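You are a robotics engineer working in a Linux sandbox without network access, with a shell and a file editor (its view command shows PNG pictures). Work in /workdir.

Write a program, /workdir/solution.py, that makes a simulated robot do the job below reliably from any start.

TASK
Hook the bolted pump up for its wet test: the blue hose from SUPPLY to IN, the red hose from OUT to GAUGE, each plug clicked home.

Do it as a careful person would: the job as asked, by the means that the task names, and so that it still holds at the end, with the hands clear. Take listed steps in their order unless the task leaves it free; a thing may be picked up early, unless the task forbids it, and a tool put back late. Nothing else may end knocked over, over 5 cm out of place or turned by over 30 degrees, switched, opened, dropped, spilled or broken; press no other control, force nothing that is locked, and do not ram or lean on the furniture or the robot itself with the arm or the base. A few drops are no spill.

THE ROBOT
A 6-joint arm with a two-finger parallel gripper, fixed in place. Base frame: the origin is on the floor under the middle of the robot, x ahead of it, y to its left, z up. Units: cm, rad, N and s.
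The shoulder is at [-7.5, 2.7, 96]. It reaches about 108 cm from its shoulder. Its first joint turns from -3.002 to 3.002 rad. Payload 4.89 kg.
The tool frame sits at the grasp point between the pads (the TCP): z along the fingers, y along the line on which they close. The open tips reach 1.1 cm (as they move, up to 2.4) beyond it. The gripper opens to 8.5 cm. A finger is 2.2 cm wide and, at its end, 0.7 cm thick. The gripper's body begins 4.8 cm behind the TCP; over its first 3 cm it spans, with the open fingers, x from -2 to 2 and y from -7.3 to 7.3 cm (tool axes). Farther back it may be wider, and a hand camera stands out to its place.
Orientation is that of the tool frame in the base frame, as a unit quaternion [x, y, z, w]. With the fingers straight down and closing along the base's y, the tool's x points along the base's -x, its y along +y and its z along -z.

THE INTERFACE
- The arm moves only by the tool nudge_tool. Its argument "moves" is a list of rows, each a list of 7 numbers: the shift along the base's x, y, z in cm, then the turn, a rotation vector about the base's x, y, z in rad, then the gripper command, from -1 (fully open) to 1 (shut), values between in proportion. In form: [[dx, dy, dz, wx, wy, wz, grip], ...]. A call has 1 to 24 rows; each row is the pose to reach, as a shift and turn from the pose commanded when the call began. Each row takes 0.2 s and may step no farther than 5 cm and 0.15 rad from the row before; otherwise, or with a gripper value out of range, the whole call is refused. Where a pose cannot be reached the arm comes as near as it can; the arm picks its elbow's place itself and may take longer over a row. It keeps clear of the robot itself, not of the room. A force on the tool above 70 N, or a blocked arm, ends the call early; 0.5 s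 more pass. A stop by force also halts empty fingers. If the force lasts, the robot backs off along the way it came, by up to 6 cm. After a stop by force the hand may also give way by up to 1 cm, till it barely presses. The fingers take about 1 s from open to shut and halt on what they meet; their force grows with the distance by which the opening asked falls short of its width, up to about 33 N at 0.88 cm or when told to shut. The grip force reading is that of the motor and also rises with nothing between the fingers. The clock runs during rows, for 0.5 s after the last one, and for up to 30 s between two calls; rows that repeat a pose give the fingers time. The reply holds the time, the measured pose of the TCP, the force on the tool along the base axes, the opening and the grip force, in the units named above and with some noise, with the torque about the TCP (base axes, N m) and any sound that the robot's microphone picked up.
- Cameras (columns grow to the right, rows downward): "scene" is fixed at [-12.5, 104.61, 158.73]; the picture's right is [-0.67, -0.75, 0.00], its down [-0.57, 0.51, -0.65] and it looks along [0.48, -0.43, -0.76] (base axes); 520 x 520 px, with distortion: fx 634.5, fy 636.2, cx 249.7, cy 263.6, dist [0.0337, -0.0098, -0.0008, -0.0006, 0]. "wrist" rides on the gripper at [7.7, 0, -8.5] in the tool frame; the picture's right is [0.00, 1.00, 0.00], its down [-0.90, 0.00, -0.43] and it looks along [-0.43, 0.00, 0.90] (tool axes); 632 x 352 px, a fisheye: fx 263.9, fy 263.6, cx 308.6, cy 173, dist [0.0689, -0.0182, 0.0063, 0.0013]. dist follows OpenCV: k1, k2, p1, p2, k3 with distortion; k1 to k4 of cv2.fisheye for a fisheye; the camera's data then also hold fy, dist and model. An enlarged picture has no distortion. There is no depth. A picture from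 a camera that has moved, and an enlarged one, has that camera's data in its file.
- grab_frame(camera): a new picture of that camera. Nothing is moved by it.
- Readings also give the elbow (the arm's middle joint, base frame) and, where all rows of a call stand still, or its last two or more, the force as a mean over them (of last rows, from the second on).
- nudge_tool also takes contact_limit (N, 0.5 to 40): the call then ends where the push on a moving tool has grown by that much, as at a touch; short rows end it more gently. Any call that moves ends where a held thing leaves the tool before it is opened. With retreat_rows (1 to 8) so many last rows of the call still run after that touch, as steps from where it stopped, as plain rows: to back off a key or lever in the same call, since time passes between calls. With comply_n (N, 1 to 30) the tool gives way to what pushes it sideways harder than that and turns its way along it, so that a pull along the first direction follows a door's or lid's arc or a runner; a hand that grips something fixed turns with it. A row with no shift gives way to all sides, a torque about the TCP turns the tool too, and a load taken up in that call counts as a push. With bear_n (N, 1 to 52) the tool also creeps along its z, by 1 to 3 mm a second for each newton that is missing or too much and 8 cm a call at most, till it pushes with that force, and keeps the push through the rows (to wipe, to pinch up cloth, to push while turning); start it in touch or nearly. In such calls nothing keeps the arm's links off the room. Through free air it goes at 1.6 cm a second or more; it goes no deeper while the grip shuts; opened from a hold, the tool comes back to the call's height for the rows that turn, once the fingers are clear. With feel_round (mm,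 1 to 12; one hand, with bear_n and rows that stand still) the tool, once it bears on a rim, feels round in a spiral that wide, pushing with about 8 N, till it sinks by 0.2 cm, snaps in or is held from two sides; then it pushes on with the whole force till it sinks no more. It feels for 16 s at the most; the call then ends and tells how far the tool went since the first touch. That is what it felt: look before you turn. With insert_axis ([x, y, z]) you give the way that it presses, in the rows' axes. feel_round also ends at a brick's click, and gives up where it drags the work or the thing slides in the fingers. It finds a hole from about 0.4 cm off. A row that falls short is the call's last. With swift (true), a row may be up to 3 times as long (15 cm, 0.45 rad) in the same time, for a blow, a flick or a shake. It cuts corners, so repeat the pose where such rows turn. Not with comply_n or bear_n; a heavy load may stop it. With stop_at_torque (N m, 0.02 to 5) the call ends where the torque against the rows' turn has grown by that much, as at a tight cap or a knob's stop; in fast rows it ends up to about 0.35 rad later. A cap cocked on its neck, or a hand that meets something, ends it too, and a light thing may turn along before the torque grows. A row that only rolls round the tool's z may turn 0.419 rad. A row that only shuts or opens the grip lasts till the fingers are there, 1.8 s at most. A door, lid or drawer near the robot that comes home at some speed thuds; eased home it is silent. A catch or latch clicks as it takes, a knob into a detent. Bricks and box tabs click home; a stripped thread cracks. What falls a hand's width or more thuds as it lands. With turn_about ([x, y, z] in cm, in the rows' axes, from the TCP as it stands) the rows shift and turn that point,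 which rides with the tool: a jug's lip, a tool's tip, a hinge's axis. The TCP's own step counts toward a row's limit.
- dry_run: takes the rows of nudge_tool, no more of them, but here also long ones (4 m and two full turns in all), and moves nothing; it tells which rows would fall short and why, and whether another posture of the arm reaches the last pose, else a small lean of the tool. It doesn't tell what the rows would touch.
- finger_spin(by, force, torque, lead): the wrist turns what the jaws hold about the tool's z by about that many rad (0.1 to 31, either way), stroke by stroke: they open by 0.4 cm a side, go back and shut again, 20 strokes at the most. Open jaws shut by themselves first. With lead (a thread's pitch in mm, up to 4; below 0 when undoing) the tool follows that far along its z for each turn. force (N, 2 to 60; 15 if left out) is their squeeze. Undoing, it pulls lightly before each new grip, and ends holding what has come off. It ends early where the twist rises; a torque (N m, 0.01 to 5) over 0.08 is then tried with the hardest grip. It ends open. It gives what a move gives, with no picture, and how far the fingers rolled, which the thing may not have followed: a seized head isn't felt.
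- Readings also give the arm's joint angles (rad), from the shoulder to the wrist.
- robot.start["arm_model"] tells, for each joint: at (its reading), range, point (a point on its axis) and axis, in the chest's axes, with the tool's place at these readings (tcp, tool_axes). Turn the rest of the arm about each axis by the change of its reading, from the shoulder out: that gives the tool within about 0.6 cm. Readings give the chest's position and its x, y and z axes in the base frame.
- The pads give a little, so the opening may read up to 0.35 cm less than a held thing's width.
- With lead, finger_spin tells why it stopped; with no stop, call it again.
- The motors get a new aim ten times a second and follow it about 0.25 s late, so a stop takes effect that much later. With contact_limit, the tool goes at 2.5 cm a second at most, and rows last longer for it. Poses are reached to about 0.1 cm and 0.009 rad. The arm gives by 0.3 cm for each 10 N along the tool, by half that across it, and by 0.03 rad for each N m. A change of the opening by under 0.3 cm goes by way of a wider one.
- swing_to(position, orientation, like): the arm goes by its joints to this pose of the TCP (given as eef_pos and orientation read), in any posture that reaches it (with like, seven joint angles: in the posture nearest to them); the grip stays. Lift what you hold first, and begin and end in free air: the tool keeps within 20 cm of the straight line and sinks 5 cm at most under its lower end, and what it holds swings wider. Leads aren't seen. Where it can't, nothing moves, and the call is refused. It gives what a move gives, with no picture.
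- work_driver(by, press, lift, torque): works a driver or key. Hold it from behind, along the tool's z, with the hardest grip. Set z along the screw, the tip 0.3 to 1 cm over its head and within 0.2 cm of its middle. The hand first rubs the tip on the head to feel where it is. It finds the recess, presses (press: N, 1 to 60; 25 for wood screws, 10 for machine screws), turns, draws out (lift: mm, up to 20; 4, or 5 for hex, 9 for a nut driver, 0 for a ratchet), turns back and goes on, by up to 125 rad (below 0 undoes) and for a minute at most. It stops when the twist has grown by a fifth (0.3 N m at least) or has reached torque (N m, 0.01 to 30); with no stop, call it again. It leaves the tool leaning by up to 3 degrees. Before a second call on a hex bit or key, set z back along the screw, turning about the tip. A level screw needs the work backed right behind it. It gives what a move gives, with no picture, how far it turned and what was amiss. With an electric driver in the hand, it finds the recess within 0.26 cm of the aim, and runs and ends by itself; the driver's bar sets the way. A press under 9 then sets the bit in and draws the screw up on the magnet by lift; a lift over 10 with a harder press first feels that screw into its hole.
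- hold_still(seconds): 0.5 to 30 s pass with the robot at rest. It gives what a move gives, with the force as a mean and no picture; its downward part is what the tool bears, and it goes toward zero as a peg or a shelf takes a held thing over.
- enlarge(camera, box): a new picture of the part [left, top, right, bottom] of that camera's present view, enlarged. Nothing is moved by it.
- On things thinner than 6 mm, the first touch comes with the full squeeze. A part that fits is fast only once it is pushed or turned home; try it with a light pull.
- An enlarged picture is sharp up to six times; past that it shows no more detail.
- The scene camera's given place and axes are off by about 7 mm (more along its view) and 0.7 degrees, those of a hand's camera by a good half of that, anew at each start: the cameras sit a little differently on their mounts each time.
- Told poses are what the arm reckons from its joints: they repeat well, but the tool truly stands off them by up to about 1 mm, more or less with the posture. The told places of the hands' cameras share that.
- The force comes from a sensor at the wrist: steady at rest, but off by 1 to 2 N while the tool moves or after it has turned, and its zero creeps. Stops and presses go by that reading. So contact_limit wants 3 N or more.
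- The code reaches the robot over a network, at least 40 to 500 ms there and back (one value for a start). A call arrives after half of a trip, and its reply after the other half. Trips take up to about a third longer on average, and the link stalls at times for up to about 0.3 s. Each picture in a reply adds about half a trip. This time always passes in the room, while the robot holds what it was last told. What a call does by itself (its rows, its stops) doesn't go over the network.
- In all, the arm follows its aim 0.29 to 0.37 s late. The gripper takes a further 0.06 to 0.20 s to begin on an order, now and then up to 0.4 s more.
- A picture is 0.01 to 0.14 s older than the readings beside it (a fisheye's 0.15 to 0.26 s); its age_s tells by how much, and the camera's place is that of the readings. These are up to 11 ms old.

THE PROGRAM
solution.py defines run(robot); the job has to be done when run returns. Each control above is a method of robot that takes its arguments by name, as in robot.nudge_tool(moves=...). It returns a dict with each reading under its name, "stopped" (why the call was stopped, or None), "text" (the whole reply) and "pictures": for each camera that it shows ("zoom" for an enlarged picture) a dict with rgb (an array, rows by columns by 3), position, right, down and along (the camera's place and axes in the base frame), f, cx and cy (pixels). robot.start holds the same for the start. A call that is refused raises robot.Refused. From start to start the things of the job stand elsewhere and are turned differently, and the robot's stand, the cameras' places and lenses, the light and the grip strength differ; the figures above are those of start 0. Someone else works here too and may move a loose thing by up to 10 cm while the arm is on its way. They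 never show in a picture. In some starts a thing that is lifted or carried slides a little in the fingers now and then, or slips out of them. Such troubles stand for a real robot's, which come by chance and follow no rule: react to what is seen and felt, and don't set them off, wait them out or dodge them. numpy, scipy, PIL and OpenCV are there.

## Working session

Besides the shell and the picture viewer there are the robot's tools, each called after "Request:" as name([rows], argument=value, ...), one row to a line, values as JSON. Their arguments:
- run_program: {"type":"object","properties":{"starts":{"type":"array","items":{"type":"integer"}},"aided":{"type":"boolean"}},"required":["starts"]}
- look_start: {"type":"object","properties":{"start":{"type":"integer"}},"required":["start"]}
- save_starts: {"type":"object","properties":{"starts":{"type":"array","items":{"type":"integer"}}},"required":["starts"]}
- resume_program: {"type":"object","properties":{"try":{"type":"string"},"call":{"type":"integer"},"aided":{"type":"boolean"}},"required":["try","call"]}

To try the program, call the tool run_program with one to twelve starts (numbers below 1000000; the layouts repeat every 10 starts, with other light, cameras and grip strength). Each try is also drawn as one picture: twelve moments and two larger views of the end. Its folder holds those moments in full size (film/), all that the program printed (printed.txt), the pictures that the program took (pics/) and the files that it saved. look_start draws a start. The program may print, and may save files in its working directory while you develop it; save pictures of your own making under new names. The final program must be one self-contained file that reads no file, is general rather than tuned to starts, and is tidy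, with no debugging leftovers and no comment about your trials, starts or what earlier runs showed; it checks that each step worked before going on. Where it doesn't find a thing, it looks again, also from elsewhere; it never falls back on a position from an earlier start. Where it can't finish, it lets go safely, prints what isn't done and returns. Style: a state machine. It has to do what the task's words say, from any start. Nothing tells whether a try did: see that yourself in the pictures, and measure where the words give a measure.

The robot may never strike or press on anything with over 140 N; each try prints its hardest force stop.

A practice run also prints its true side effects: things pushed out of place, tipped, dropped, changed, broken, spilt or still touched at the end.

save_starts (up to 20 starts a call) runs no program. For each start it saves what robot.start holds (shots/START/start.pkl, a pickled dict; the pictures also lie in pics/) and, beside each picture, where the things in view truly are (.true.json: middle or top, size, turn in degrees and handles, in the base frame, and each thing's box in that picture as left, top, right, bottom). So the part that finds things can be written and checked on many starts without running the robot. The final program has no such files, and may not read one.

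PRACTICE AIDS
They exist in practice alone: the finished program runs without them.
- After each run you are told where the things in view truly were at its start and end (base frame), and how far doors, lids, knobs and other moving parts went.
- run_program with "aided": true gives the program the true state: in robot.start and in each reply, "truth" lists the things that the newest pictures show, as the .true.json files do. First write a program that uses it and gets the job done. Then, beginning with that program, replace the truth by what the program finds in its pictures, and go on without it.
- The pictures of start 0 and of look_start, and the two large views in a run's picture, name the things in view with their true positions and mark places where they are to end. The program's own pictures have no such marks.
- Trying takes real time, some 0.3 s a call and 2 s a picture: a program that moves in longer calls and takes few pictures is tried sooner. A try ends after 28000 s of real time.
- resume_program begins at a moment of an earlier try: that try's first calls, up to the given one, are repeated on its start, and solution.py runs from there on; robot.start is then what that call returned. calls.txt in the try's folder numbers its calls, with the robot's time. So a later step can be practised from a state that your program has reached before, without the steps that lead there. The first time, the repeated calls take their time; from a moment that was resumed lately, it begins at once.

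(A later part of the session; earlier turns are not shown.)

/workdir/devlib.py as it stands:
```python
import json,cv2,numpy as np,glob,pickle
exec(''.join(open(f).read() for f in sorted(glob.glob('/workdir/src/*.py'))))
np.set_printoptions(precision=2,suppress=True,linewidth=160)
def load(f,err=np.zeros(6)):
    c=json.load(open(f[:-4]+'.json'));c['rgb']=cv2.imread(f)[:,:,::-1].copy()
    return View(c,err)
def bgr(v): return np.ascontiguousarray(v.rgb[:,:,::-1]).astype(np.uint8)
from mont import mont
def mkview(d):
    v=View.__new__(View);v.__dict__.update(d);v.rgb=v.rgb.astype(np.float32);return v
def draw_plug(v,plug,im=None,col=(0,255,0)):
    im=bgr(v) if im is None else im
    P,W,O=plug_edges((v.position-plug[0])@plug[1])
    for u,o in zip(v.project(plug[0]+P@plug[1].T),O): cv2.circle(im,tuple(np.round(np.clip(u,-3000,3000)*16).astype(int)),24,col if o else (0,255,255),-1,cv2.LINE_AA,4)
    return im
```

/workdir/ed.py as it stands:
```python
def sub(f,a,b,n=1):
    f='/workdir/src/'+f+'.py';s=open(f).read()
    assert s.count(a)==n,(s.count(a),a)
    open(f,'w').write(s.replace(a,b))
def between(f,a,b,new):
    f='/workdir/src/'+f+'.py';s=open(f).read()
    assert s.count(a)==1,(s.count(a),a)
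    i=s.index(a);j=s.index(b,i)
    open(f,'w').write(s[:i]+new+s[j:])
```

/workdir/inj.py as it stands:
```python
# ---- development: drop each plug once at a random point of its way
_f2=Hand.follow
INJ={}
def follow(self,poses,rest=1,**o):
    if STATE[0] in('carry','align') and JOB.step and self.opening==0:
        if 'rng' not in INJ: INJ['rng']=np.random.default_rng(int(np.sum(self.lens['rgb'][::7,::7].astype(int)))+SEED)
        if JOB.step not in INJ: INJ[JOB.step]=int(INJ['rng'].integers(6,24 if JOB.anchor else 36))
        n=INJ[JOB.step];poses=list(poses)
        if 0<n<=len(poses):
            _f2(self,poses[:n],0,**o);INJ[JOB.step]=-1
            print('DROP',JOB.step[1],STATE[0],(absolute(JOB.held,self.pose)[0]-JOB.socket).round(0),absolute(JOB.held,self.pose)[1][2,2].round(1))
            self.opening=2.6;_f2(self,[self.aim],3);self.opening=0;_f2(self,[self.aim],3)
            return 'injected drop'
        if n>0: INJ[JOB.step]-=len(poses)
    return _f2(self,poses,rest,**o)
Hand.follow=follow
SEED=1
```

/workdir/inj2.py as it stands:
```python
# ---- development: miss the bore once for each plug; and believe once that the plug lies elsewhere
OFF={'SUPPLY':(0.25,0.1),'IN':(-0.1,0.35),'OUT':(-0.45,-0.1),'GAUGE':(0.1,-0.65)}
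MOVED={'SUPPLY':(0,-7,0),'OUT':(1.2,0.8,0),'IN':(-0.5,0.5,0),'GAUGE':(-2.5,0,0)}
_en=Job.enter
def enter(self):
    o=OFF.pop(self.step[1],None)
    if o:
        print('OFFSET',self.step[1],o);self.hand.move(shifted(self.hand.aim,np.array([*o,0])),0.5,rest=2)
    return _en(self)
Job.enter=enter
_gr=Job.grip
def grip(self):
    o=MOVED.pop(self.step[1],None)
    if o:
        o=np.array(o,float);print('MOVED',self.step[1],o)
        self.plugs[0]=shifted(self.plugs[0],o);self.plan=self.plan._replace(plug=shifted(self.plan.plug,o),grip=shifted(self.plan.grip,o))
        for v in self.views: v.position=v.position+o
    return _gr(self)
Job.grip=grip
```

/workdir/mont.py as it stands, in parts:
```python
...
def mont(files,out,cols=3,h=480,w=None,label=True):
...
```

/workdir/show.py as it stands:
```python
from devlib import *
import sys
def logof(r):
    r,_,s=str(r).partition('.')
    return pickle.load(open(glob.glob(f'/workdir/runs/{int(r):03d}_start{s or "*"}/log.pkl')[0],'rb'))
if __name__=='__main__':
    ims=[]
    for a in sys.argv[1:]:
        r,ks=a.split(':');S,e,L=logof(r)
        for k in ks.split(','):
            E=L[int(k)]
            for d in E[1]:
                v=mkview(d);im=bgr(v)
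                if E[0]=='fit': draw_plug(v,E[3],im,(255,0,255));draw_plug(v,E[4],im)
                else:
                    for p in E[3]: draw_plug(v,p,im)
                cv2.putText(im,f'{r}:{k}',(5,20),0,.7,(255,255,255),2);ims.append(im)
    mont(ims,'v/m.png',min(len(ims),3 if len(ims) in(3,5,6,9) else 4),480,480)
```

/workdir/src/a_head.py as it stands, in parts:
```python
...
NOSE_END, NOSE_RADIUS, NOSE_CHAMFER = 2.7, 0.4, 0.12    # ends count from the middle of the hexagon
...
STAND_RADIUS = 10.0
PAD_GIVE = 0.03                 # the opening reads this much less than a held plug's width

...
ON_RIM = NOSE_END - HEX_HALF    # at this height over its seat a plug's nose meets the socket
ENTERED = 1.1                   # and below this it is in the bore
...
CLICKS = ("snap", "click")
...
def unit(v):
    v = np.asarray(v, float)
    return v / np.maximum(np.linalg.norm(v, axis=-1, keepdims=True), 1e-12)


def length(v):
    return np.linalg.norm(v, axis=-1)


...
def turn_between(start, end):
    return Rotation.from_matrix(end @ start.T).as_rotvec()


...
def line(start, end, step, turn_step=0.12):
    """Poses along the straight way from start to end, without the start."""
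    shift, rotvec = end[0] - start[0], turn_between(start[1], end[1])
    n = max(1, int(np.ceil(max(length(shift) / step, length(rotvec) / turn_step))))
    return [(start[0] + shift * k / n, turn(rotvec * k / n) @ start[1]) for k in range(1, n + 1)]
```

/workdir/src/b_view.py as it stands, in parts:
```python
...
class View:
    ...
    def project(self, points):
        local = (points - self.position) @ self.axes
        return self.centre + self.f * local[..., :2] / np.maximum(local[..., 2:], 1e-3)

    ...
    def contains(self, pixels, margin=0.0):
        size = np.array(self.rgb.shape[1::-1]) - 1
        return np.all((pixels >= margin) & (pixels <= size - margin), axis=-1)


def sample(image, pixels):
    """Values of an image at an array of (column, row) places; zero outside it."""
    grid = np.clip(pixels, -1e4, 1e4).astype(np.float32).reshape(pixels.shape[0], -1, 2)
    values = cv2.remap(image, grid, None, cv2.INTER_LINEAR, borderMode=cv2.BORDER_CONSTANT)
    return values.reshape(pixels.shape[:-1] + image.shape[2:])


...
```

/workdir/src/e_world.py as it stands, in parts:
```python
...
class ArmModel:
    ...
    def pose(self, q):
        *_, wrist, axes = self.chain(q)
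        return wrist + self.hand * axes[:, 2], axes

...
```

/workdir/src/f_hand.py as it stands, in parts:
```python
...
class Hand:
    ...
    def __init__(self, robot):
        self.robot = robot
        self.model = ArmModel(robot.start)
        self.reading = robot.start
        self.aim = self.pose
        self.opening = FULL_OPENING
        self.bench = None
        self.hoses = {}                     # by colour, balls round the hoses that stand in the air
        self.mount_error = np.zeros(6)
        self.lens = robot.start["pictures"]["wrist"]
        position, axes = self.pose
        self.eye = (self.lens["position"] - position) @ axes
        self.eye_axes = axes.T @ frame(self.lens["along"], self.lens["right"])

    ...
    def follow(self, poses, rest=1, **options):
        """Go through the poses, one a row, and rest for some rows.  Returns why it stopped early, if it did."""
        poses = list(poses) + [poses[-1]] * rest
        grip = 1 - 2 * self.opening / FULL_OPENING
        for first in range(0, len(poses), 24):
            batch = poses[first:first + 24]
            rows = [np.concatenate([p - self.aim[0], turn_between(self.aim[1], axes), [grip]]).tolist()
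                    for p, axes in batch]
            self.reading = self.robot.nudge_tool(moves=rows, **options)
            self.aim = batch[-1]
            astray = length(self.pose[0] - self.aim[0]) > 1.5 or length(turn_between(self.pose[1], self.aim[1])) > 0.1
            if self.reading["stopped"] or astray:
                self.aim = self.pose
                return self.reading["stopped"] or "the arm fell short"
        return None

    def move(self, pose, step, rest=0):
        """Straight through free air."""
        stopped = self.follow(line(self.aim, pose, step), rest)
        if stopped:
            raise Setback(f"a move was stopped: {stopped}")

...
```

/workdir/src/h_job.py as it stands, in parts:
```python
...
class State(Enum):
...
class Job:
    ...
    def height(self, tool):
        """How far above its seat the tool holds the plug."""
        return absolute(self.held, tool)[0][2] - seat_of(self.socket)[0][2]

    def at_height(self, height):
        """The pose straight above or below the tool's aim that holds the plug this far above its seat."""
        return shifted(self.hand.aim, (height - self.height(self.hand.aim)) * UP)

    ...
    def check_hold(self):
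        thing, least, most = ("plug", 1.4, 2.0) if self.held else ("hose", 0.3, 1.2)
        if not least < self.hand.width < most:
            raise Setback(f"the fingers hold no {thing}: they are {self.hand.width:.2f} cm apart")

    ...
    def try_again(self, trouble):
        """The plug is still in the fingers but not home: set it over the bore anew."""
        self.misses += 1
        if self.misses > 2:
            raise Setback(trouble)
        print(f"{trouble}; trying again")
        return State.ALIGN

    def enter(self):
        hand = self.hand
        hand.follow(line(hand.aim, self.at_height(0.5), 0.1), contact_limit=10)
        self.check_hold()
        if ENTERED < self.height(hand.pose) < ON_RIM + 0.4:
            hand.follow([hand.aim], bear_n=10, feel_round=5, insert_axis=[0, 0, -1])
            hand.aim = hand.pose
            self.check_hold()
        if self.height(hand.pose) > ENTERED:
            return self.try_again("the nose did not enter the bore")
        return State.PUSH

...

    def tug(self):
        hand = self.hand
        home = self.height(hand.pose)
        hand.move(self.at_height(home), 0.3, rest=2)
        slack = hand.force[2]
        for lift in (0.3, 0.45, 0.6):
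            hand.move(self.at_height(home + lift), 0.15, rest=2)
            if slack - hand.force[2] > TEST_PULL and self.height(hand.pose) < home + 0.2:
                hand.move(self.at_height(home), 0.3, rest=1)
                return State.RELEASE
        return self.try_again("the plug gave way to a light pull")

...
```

```bash
cd /workdir; awk '/OFFSET OUT/,/GAUGE/' runs/046_start11/dev.txt | cut -c1-600; for s in 12 17; do awk '/OFFSET/,/release/' runs/046_start$s/dev.txt | cut -c1-200; done
```

```text
OFFSET OUT (-0.45, -0.1)
[336.4] enter ('red', 'OUT')
    follow row 13: the force on the tool changed by a None F [ 0.4 -0.4  1.6] w 1.81 h 1.49
    follow row 2: it sank and bears again, or is held None F [ 0.28 -0.17  7.41] w 1.76 h 0.87
[351.8] push ('red', 'OUT')
    follow None None F [-0.23 -0.57 21.12] w 1.76 h 0.53
    follow None None F [-1.49 -1.37 25.1 ] w 1.76 h 0.47
    follow None None F [-1.28 -2.02 28.59] w 1.72 h 0.45
    follow the arm fell short None F [-1.59 -2.44 32.52] w 1.72 h 0.45
    TEXT time_s: 359.9 | eef_pos: [38.94, 66.04, 87.55] | orientation: [-0.295, 0.809, 0.188, 0.472] | force: [-1.6, -2.5, 32.4] | mean force: [-1.59, -2.44, 32.52] | ft_torque: [0.41, -0.45, 0.02] | gripper_width: 1.72 | gripper_force: 39.0 | joint angles: [1.005, 0.801, 0.0, 1.874, 3.725, 1.81, 0.166] | elbow: [21.79, 26.09, 125.61] | joints allow a turn about the tool's z of: [2.793, -3.142] | chest position: [-0.04, -0.08,  
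    goal [39.   66.04 85.89] [1.   0.81 1.87 3.69 1.8  0.17] now [1.   0.8  1.87 3.73 1.81 0.17] rows 2
PUSH: a move was stopped: the arm fell short
[359.9] recover ('red', 'OUT')
    follow the arm fell short None F [-0.8 -0.4 -0.4] w 1.72 h 1.16
    TEXT time_s: 361.3 | eef_pos: [39.62, 66.68, 88.56] | orientation: [-0.306, 0.844, 0.153, 0.413] | force: [-0.8, -0.4, -0.4] | ft_torque: [0.01, -0.08, -0.02] | gripper_width: 1.72 | gripper_force: 38.1 | joint angles: [0.998, 0.712, 0.0, 1.836, 3.438, 1.803, 0.192] | elbow: [20.49, 23.8, 128.2] | joints allow a turn about the tool's z of: [2.793, -3.142] | chest position: [-0.01, -0.0, 95.99] | chest axes: [[1.0, 0.0, 0.0] 
    goal [39.53 66.7  90.24] [1.   0.7  1.84 3.47 1.82 0.19] now [1.   0.71 1.84 3.44 1.8  0.19] rows 2
RECOVER: a move was stopped: the arm fell short
[361.3] recover ('red', 'OUT')
    follow row 11: the force on the tool changed by a None F [ 0.2  0.4 -0.2] w 1.6 h -11.01
[377.7] find ('red', 'OUT')
    find#25 2 [24.26 62.06 74.68][ 0.48 -0.87 -0.02] [29.55 65.82 74.7 ][ 0.39 -0.92 -0.02]
[384.5] inspect ('red', 'OUT')
    fit#26 [29.58 65.86 74.72] [ 0.39 -0.92 -0.01] d [0.03 0.04 0.02] shares [1.   0.77]
    plan cost 0.40 lean 55 tool [ 0.23 -0.51 -0.83] az 40 1.0 None cpu 4.3
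[394.5] grip ('red', 'OUT')
    fit#27 [29.62 65.83 74.75] [ 0.39 -0.92 -0.  ] d [ 0.03 -0.03  0.04] shares [0.93 0.98 1.  ]
    held [ 0.08 -0.    2.31] [ 0.82 -0.    0.58] w 1.81
[406.7] carry ('red', 'OUT')
[417.4] align ('red', 'OUT')
    held#28 [ 0.13 -0.02  2.33] lean 56.5 share 0.97 w 1.81
    held#29 [0.11 0.01 2.33] lean 56.3 share 0.83 w 1.81
[422.2] enter ('red', 'OUT')
    follow None None F [ 1.4 -2.7  4.5] w 1.81 h 0.71
[428.5] push ('red', 'OUT')
    follow None snap F [ 1.41 -3.07 12.43] w 1.81 h 0.09
[431.1] tug ('red', 'OUT')
    follow None None F [ 1.37 -2.4   0.64] w 1.81 h 0.08
    follow None None F [ 1.43 -2.57 -5.29] w 1.81 h 0.09
    follow None None F [ 0.  -1.3 -1.4] w 1.81 h 0.09
[435.9] release ('red', 'OUT')
[439.8] find ('red', 'GAUGE')
OFFSET SUPPLY (0.25, 0.1)
[137.7] enter ('blue', 'SUPPLY')
    follow row 15: the force on the tool changed by a None F [-0.4 -0.5 -0.2] w 1.8 h 1.20
    follow row 2: it sank and bears again, or is held None F [-1.43 -0.13  5.68] w 1.8 h 0.46
[144.9] push ('blue', 'SUPPLY')
    follow None snap F [-0.92  0.83 12.21] w 1.8 h -0.02
[147.5] tug ('blue', 'SUPPLY')
    follow None None F [0.83 1.65 0.94] w 1.8 h -0.02
    follow None None F [  0.39  -0.54 -10.44] w 1.8 h -0.03
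    follow None None F [-1.8 -1.7 -5.5] w 1.8 h -0.01
[152.0] release ('blue', 'SUPPLY')
OFFSET IN (-0.1, 0.35)
[235.6] enter ('blue', 'IN')
    follow row 14: the force on the tool changed by a None F [-0.2  1.   1. ] w 1.8 h 1.37
    follow row 2: it sank and bears again, or is held None F [-0.74  0.04  6.69] w 1.8 h 0.51
[245.9] push ('blue', 'IN')
    follow None snap F [ 0.24 -0.64 11.43] w 1.8 h 0.02
[248.7] tug ('blue', 'IN')
    follow None None F [1.17 0.86 1.  ] w 1.8 h 0.02
    follow None None F [-0.94  1.52 -8.37] w 1.8 h 0.01
    follow None None F [-3.5 -0.7 -5.3] w 1.8 h 0.01
[253.2] release ('blue', 'IN')
OFFSET OUT (-0.45, -0.1)
[382.1] enter ('red', 'OUT')
    follow row 14: the force on the tool changed by a None F [-1.1  0.3  1.3] w 1.8 h 1.35
    follow row 2: it sank and bears again, or is held None F [-0.55 -0.3   7.17] w 1.8 h 0.47
[395.3] push ('red', 'OUT')
    follow None None F [-1.43 -3.53 15.78] w 1.8 h 0.31
    follow None snap F [-1.73 -3.66 13.89] w 1.8 h -0.06
[399.6] tug ('red', 'OUT')
    follow None None F [-0.2   0.31  1.27] w 1.8 h -0.05
    follow None None F [-1.08 -0.15 -6.89] w 1.8 h -0.05
    follow None None F [-2.3 -2.4 -5.3] w 1.8 h -0.05
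[404.2] release ('red', 'OUT')
OFFSET GAUGE (0.1, -0.65)
[479.4] enter ('red', 'GAUGE')
    follow row 16: the force on the tool changed by a None F [ 0.8 -0.5 -0.3] w 1.77 h 1.32
    follow row 2: it sank and bears again, or is held None F [ 0.19 -0.62  6.51] w 1.77 h 0.45
[493.0] push ('red', 'GAUGE')
    follow None None F [ 0.59 -0.61 12.91] w 1.77 h 0.37
    follow None None F [ 0.3  -1.86 14.78] w 1.77 h 0.30
    follow None snap F [ 1.54 -0.87 13.64] w 1.77 h -0.04
[498.9] tug ('red', 'GAUGE')
    follow None None F [ 0.64  0.31 -0.16] w 1.77 h -0.04
    follow None None F [-0.48  0.06 -7.49] w 1.77 h -0.05
    follow None None F [-2.3 -1.3 -6.3] w 1.77 h -0.05
[503.8] release ('red', 'GAUGE')
OFFSET SUPPLY (0.25, 0.1)
[130.3] enter ('blue', 'SUPPLY')
    follow row 13: the force on the tool changed by a None F [-1.4 -0.4 -0.6] w 1.82 h 1.08
[133.6] push ('blue', 'SUPPLY')
    follow None snap F [-4.4  -1.66 11.82] w 1.82 h -0.02
[137.0] tug ('blue', 'SUPPLY')
    follow None None F [-2.36 -0.56 -1.22] w 1.82 h -0.02
    follow None None F [-2.49 -1.14 -8.63] w 1.82 h -0.02
    follow None None F [-3.3 -1.3 -2. ] w 1.82 h -0.02
[141.3] release ('blue', 'SUPPLY')
OFFSET IN (-0.1, 0.35)
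[219.4] enter ('blue', 'IN')
    follow row 14: the force on the tool changed by a None F [0.3 0.  0.3] w 1.82 h 1.34
    follow row 2: it sank and bears again, or is held None F [-0.72 -0.16  6.82] w 1.82 h 0.42
[230.5] push ('blue', 'IN')
    follow None snap F [-1.75 -1.11 12.33] w 1.82 h -0.02
[233.1] tug ('blue', 'IN')
    follow None None F [0.93 0.66 1.38] w 1.82 h -0.03
    follow None None F [-0.64  0.22 -8.06] w 1.82 h -0.02
    follow None None F [-3.2 -0.6 -5.5] w 1.82 h -0.02
[237.3] release ('blue', 'IN')
OFFSET OUT (-0.45, -0.1)
[347.8] enter ('red', 'OUT')
    follow row 14: the force on the tool changed by a None F [0.5 0.1 1.5] w 1.82 h 1.42
    follow row 2: it sank and bears again, or is held None F [-0.08 -0.28  6.79] w 1.55 h 0.38
[366.4] push ('red', 'OUT')
    follow None None F [-2.47 -1.46 14.56] w 1.55 h 0.29
    follow None snap F [-2.89 -1.15 12.45] w 1.55 h -0.09
[370.6] tug ('red', 'OUT')
    follow None None F [-2.56 -0.15  0.71] w 1.55 h -0.09
    follow None None F [-1.11 -0.2  -7.97] w 1.55 h -0.09
    follow None None F [-2.6 -1.5 -6.4] w 1.55 h -0.08
[375.0] release ('red', 'OUT')
OFFSET GAUGE (0.1, -0.65)
[453.4] enter ('red', 'GAUGE')
    follow row 15: the force on the tool changed by a None F [0.3 0.  1.4] w 1.82 h 1.37
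    follow row 2: it sank and bears again, or is held None F [-0.19 -0.32  7.26] w 1.82 h 0.51
[466.8] push ('red', 'GAUGE')
    follow None None F [ 0.03 -2.22 14.25] w 1.82 h 0.36
    follow None snap F [ 0.36 -1.41 13.45] w 1.82 h 0.00
[471.1] tug ('red', 'GAUGE')
    follow None None F [0.54 0.37 1.66] w 1.75 h -0.00
    follow None None F [-0.34  0.09 -4.15] w 1.75 h 0.00
    follow None None F [-1.  -0.3 -1.5] w 1.75 h 0.00
[475.5] release ('red', 'GAUGE')
```

```bash
cd /workdir && cat > e11.py <<'E'
from ed import *
sub('a_head','''PAD_GIVE = 0.03 ''','''ARM_GIVE = 0.03                 # cm for each newton
PAD_GIVE = 0.03 ''')
between('f_hand','''            astray = length(''','''                self.aim = self.pose
                return self.reading''','''            short_by = length(self.pose[0] - self.aim[0]) - ARM_GIVE * length(self.force)
            if self.reading["stopped"] or short_by > 1.5 or length(turn_between(self.pose[1], self.aim[1])) > 0.1:
''')
between('h_job','''    def enter(self):''','''    def tug(self):''','''    def feel_for_bore(self):
        """Feel round on the rim.  That may tilt the tool, so stand the plug upright again about its nose."""
        hand, upright = self.hand, self.hand.aim[1]
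        hand.follow([hand.aim], bear_n=10, feel_round=5, insert_axis=[0, 0, -1])
        position, tilted = hand.aim = hand.pose
        nose = self.held[0] + (NOSE_END - 0.5) * self.held[1][:, 2]
        hand.move((position + (tilted - upright) @ nose, upright), 0.2, rest=1)

    def enter(self):
        hand = self.hand
        hand.follow(line(hand.aim, self.at_height(0.5), 0.1), contact_limit=10)
        self.check_hold()
        if ENTERED < self.height(hand.pose) < ON_RIM + 0.4:
            self.feel_for_bore()
            self.check_hold()
        if self.height(hand.pose) > ENTERED:
            return self.try_again("the nose did not enter the bore")
        return State.PUSH

    def push(self):
        hand = self.hand
        for force in (17, 25, 33, 41):
            hand.move(self.at_height(-ARM_GIVE * force), 0.15, rest=2)
            if any(sound in hand.reading.get("heard", "") for sound in CLICKS):
                return State.TUG
        if self.height(hand.pose) > 0.3:
            return self.try_again("the plug sticks short of its seat")
        return State.TUG

''')
E
python e11.py; ls runs/045_start10/pics | head -30; ls runs/045_start10/film; cat mont.py
```

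```text
000_scene.json
000_scene.png
000_wrist.json
000_wrist.png
002_zoom.json
002_zoom.png
004_zoom.json
004_zoom.png
007_zoom.json
007_zoom.png
009_zoom.json
009_zoom.png
012_zoom.json
012_zoom.png
014_zoom.json
014_zoom.png
017_zoom.json
017_zoom.png
019_zoom.json
019_zoom.png
022_zoom.json
022_zoom.png
024_zoom.json
024_zoom.png
027_zoom.json
027_zoom.png
029_zoom.json
029_zoom.png
032_zoom.json
032_zoom.png
00_0s.png
01_19s.png
02_43s.png
03_67s.png
04_91s.png
05_118s.png
06_143s.png
07_182s.png
08_220s.png
09_264s.png
10_330s.png
11_383s.png
import sys,cv2,numpy as np
def mont(files,out,cols=3,h=480,w=None,label=True):
    ims=[]
    for f in files:
        im=cv2.imread(f) if isinstance(f,str) else f
        ww=w or h
        s=min(h/im.shape[0],ww/im.shape[1])
        im=cv2.resize(im,None,fx=s,fy=s,interpolation=cv2.INTER_AREA if s<1 else cv2.INTER_CUBIC)[:h,:ww]
        c=np.zeros((h,ww,3),np.uint8); c[:im.shape[0],:im.shape[1]]=im
        if label and isinstance(f,str): cv2.putText(c,f.replace('runs/','').replace('/pics','').replace('.png',''),(3,14),0,0.45,(0,255,255),1)
        ims.append(c)
    while len(ims)%cols: ims.append(np.zeros_like(ims[0]))
    cv2.imwrite(out,np.vstack([np.hstack(ims[i:i+cols]) for i in range(0,len(ims),cols)]))
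if __name__=='__main__':
    mont(sys.argv[5:],sys.argv[1],int(sys.argv[2]),int(sys.argv[3]),int(sys.argv[4]))
```

```bash
cd /workdir && python - <<'E'
from ed import *
sub('h_job','(17, 25, 33, 41)','(18, 27, 35, 43)')
from mont import *
ims=[cv2.imread(f'runs/045_start{s}/pics/000_scene.png')[40:380,20:420] for s in range(10,20)]
import glob
ims=[cv2.imread(sorted(glob.glob(f'runs/045_start{s}/film/*.png'))[-1]) for s in range(10,20)]
print(ims[0].shape)
mont(ims,'v/m.png',4,480,480)
E
```

```text
(400, 640, 3)
```

View /workdir/v/m.png

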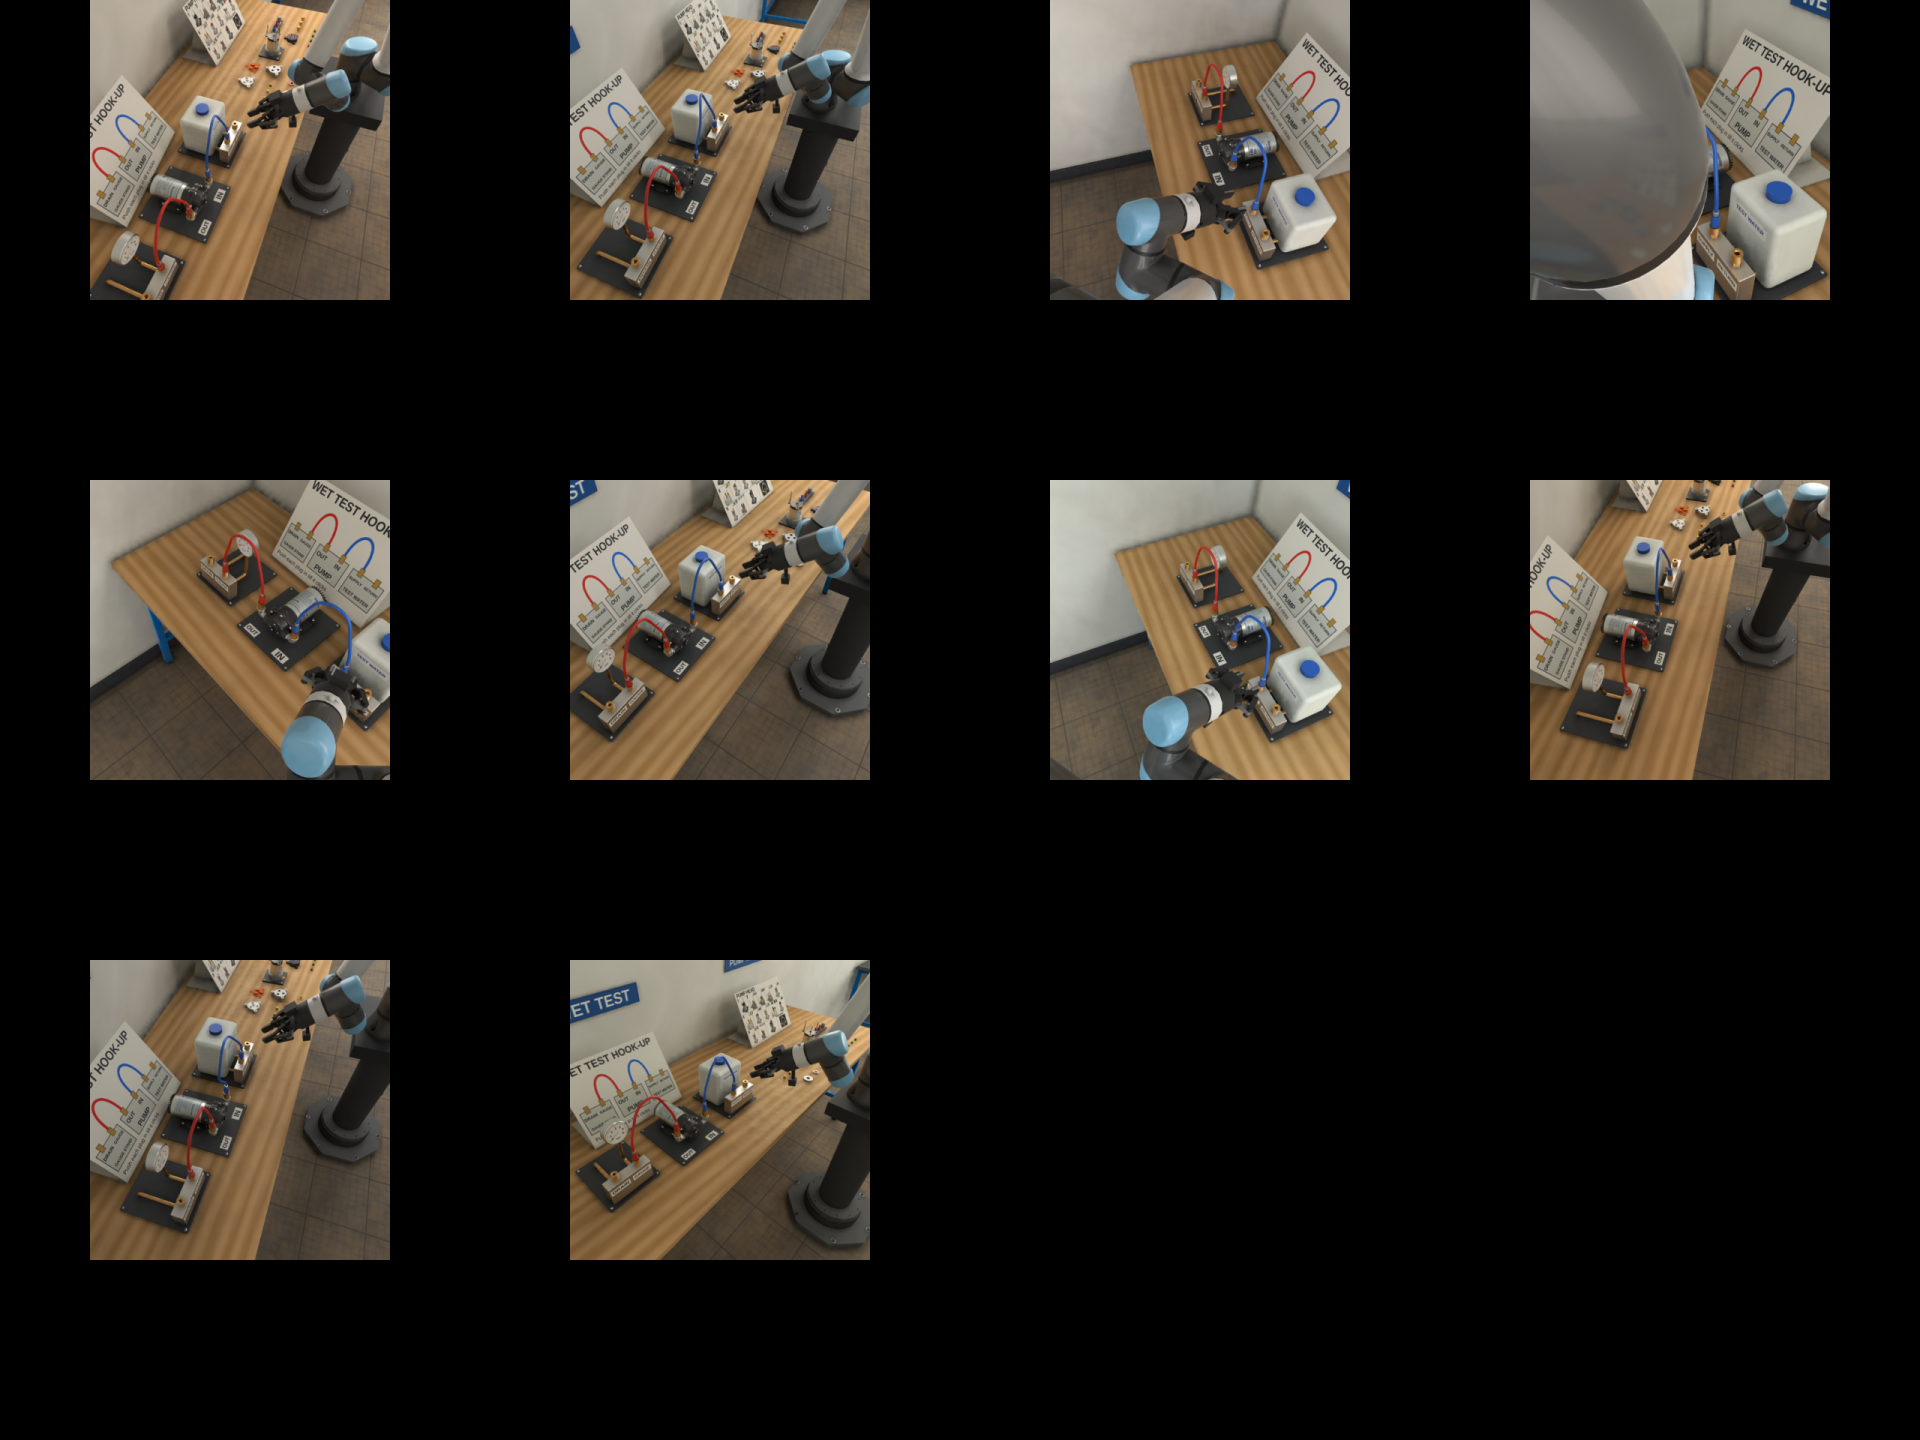

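View /workdir/runs/045_start18/film.png

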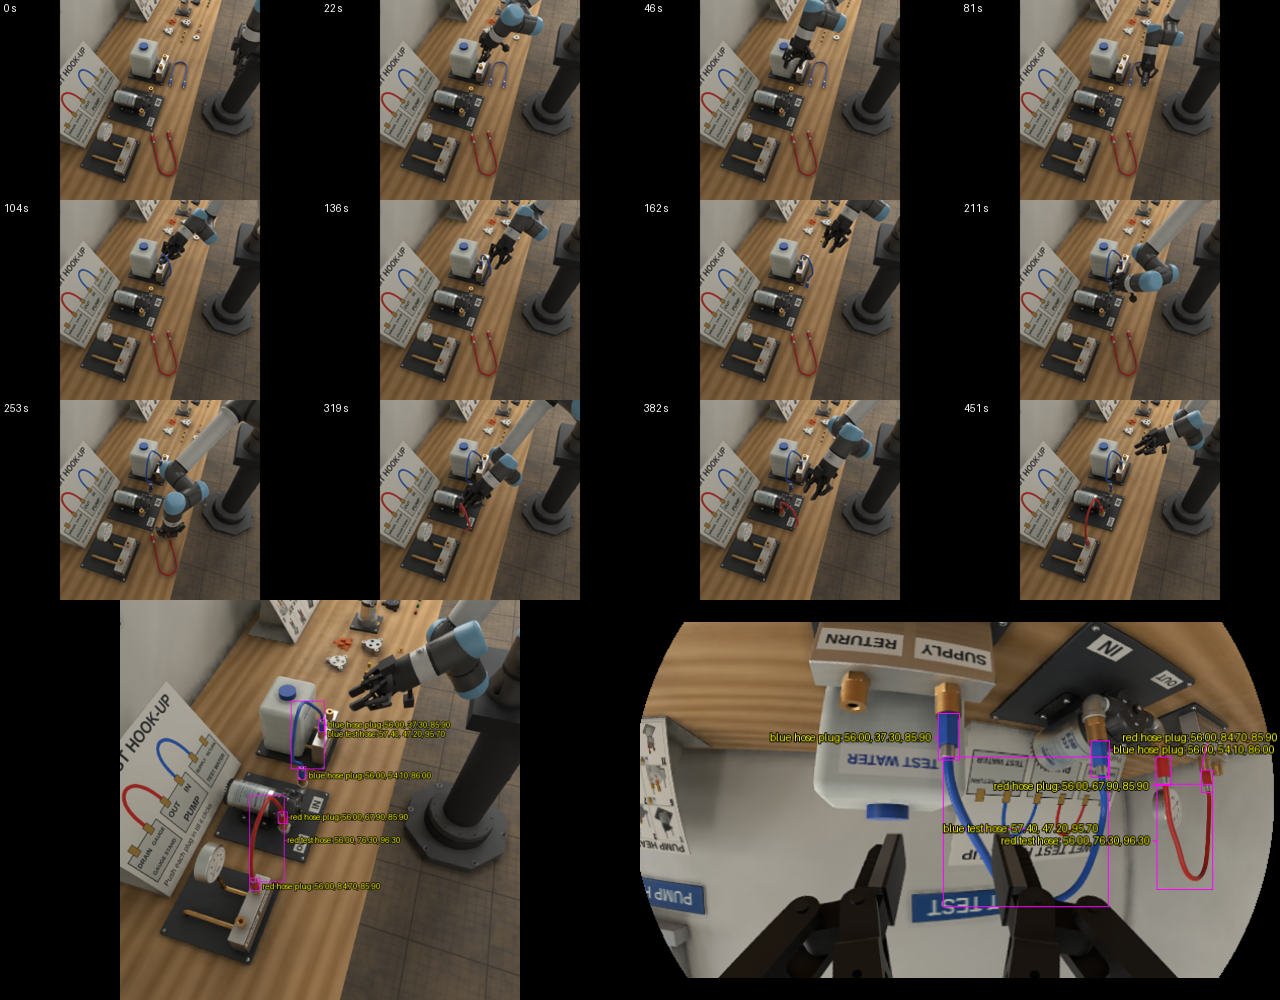

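```bash
cd /workdir && cat > t31.py <<'E'
from show import *
rows=[]
for s in range(10,20):
    S,e,L=logof(f'45.{s}');V=[load(f,e) for f in sorted(glob.glob(f'runs/045_start{s}/pics/*_zoom.png'))]
    row=[]
    for a,b in(('DRAIN','GAUGE'),('SUPPLY','RETURN')):
        c=(S[a]+S[b])/2+[-1.6,0,-2.5]
        g=c+np.stack(np.broadcast_arrays(0.,np.linspace(9,-9,360)[None],np.linspace(3.5,-3.5,140)[:,None]),-1)
        def sc(v):
            P=v.project(g[::20,::20]);return v.contains(P).mean()*10-unit(v.position-c)[0]
        v=max(V,key=sc);row.append(sample(v.rgb,v.project(g))[:,:,::-1])
    rows.append(np.hstack(row))
cv2.imwrite('v/m.png',np.hstack([np.vstack(rows[:5]),np.full((700,20,3),255),np.vstack(rows[5:])]).astype(np.uint8))
E
python t31.py
```

```text
(no output)
```

View /workdir/v/m.png

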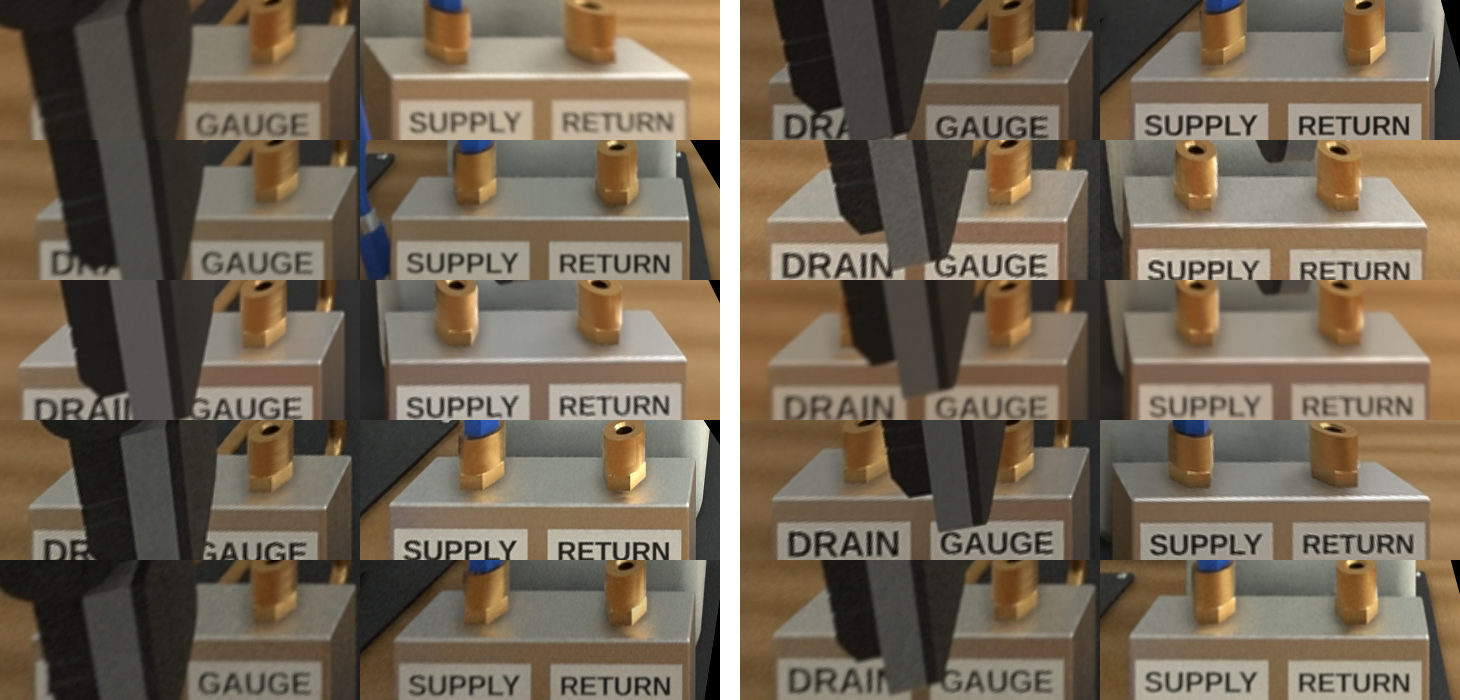

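```bash
cd /workdir && sed -i 's/^SEED=1/SEED=2/' inj.py && (cat src/*.py dev.py inj.py inj2.py; echo "MOVED.clear()") > solution.py && sed -i "s/print('OFFSET'/print('    OFFSET'/" solution.py
```

```text
(no output)
```

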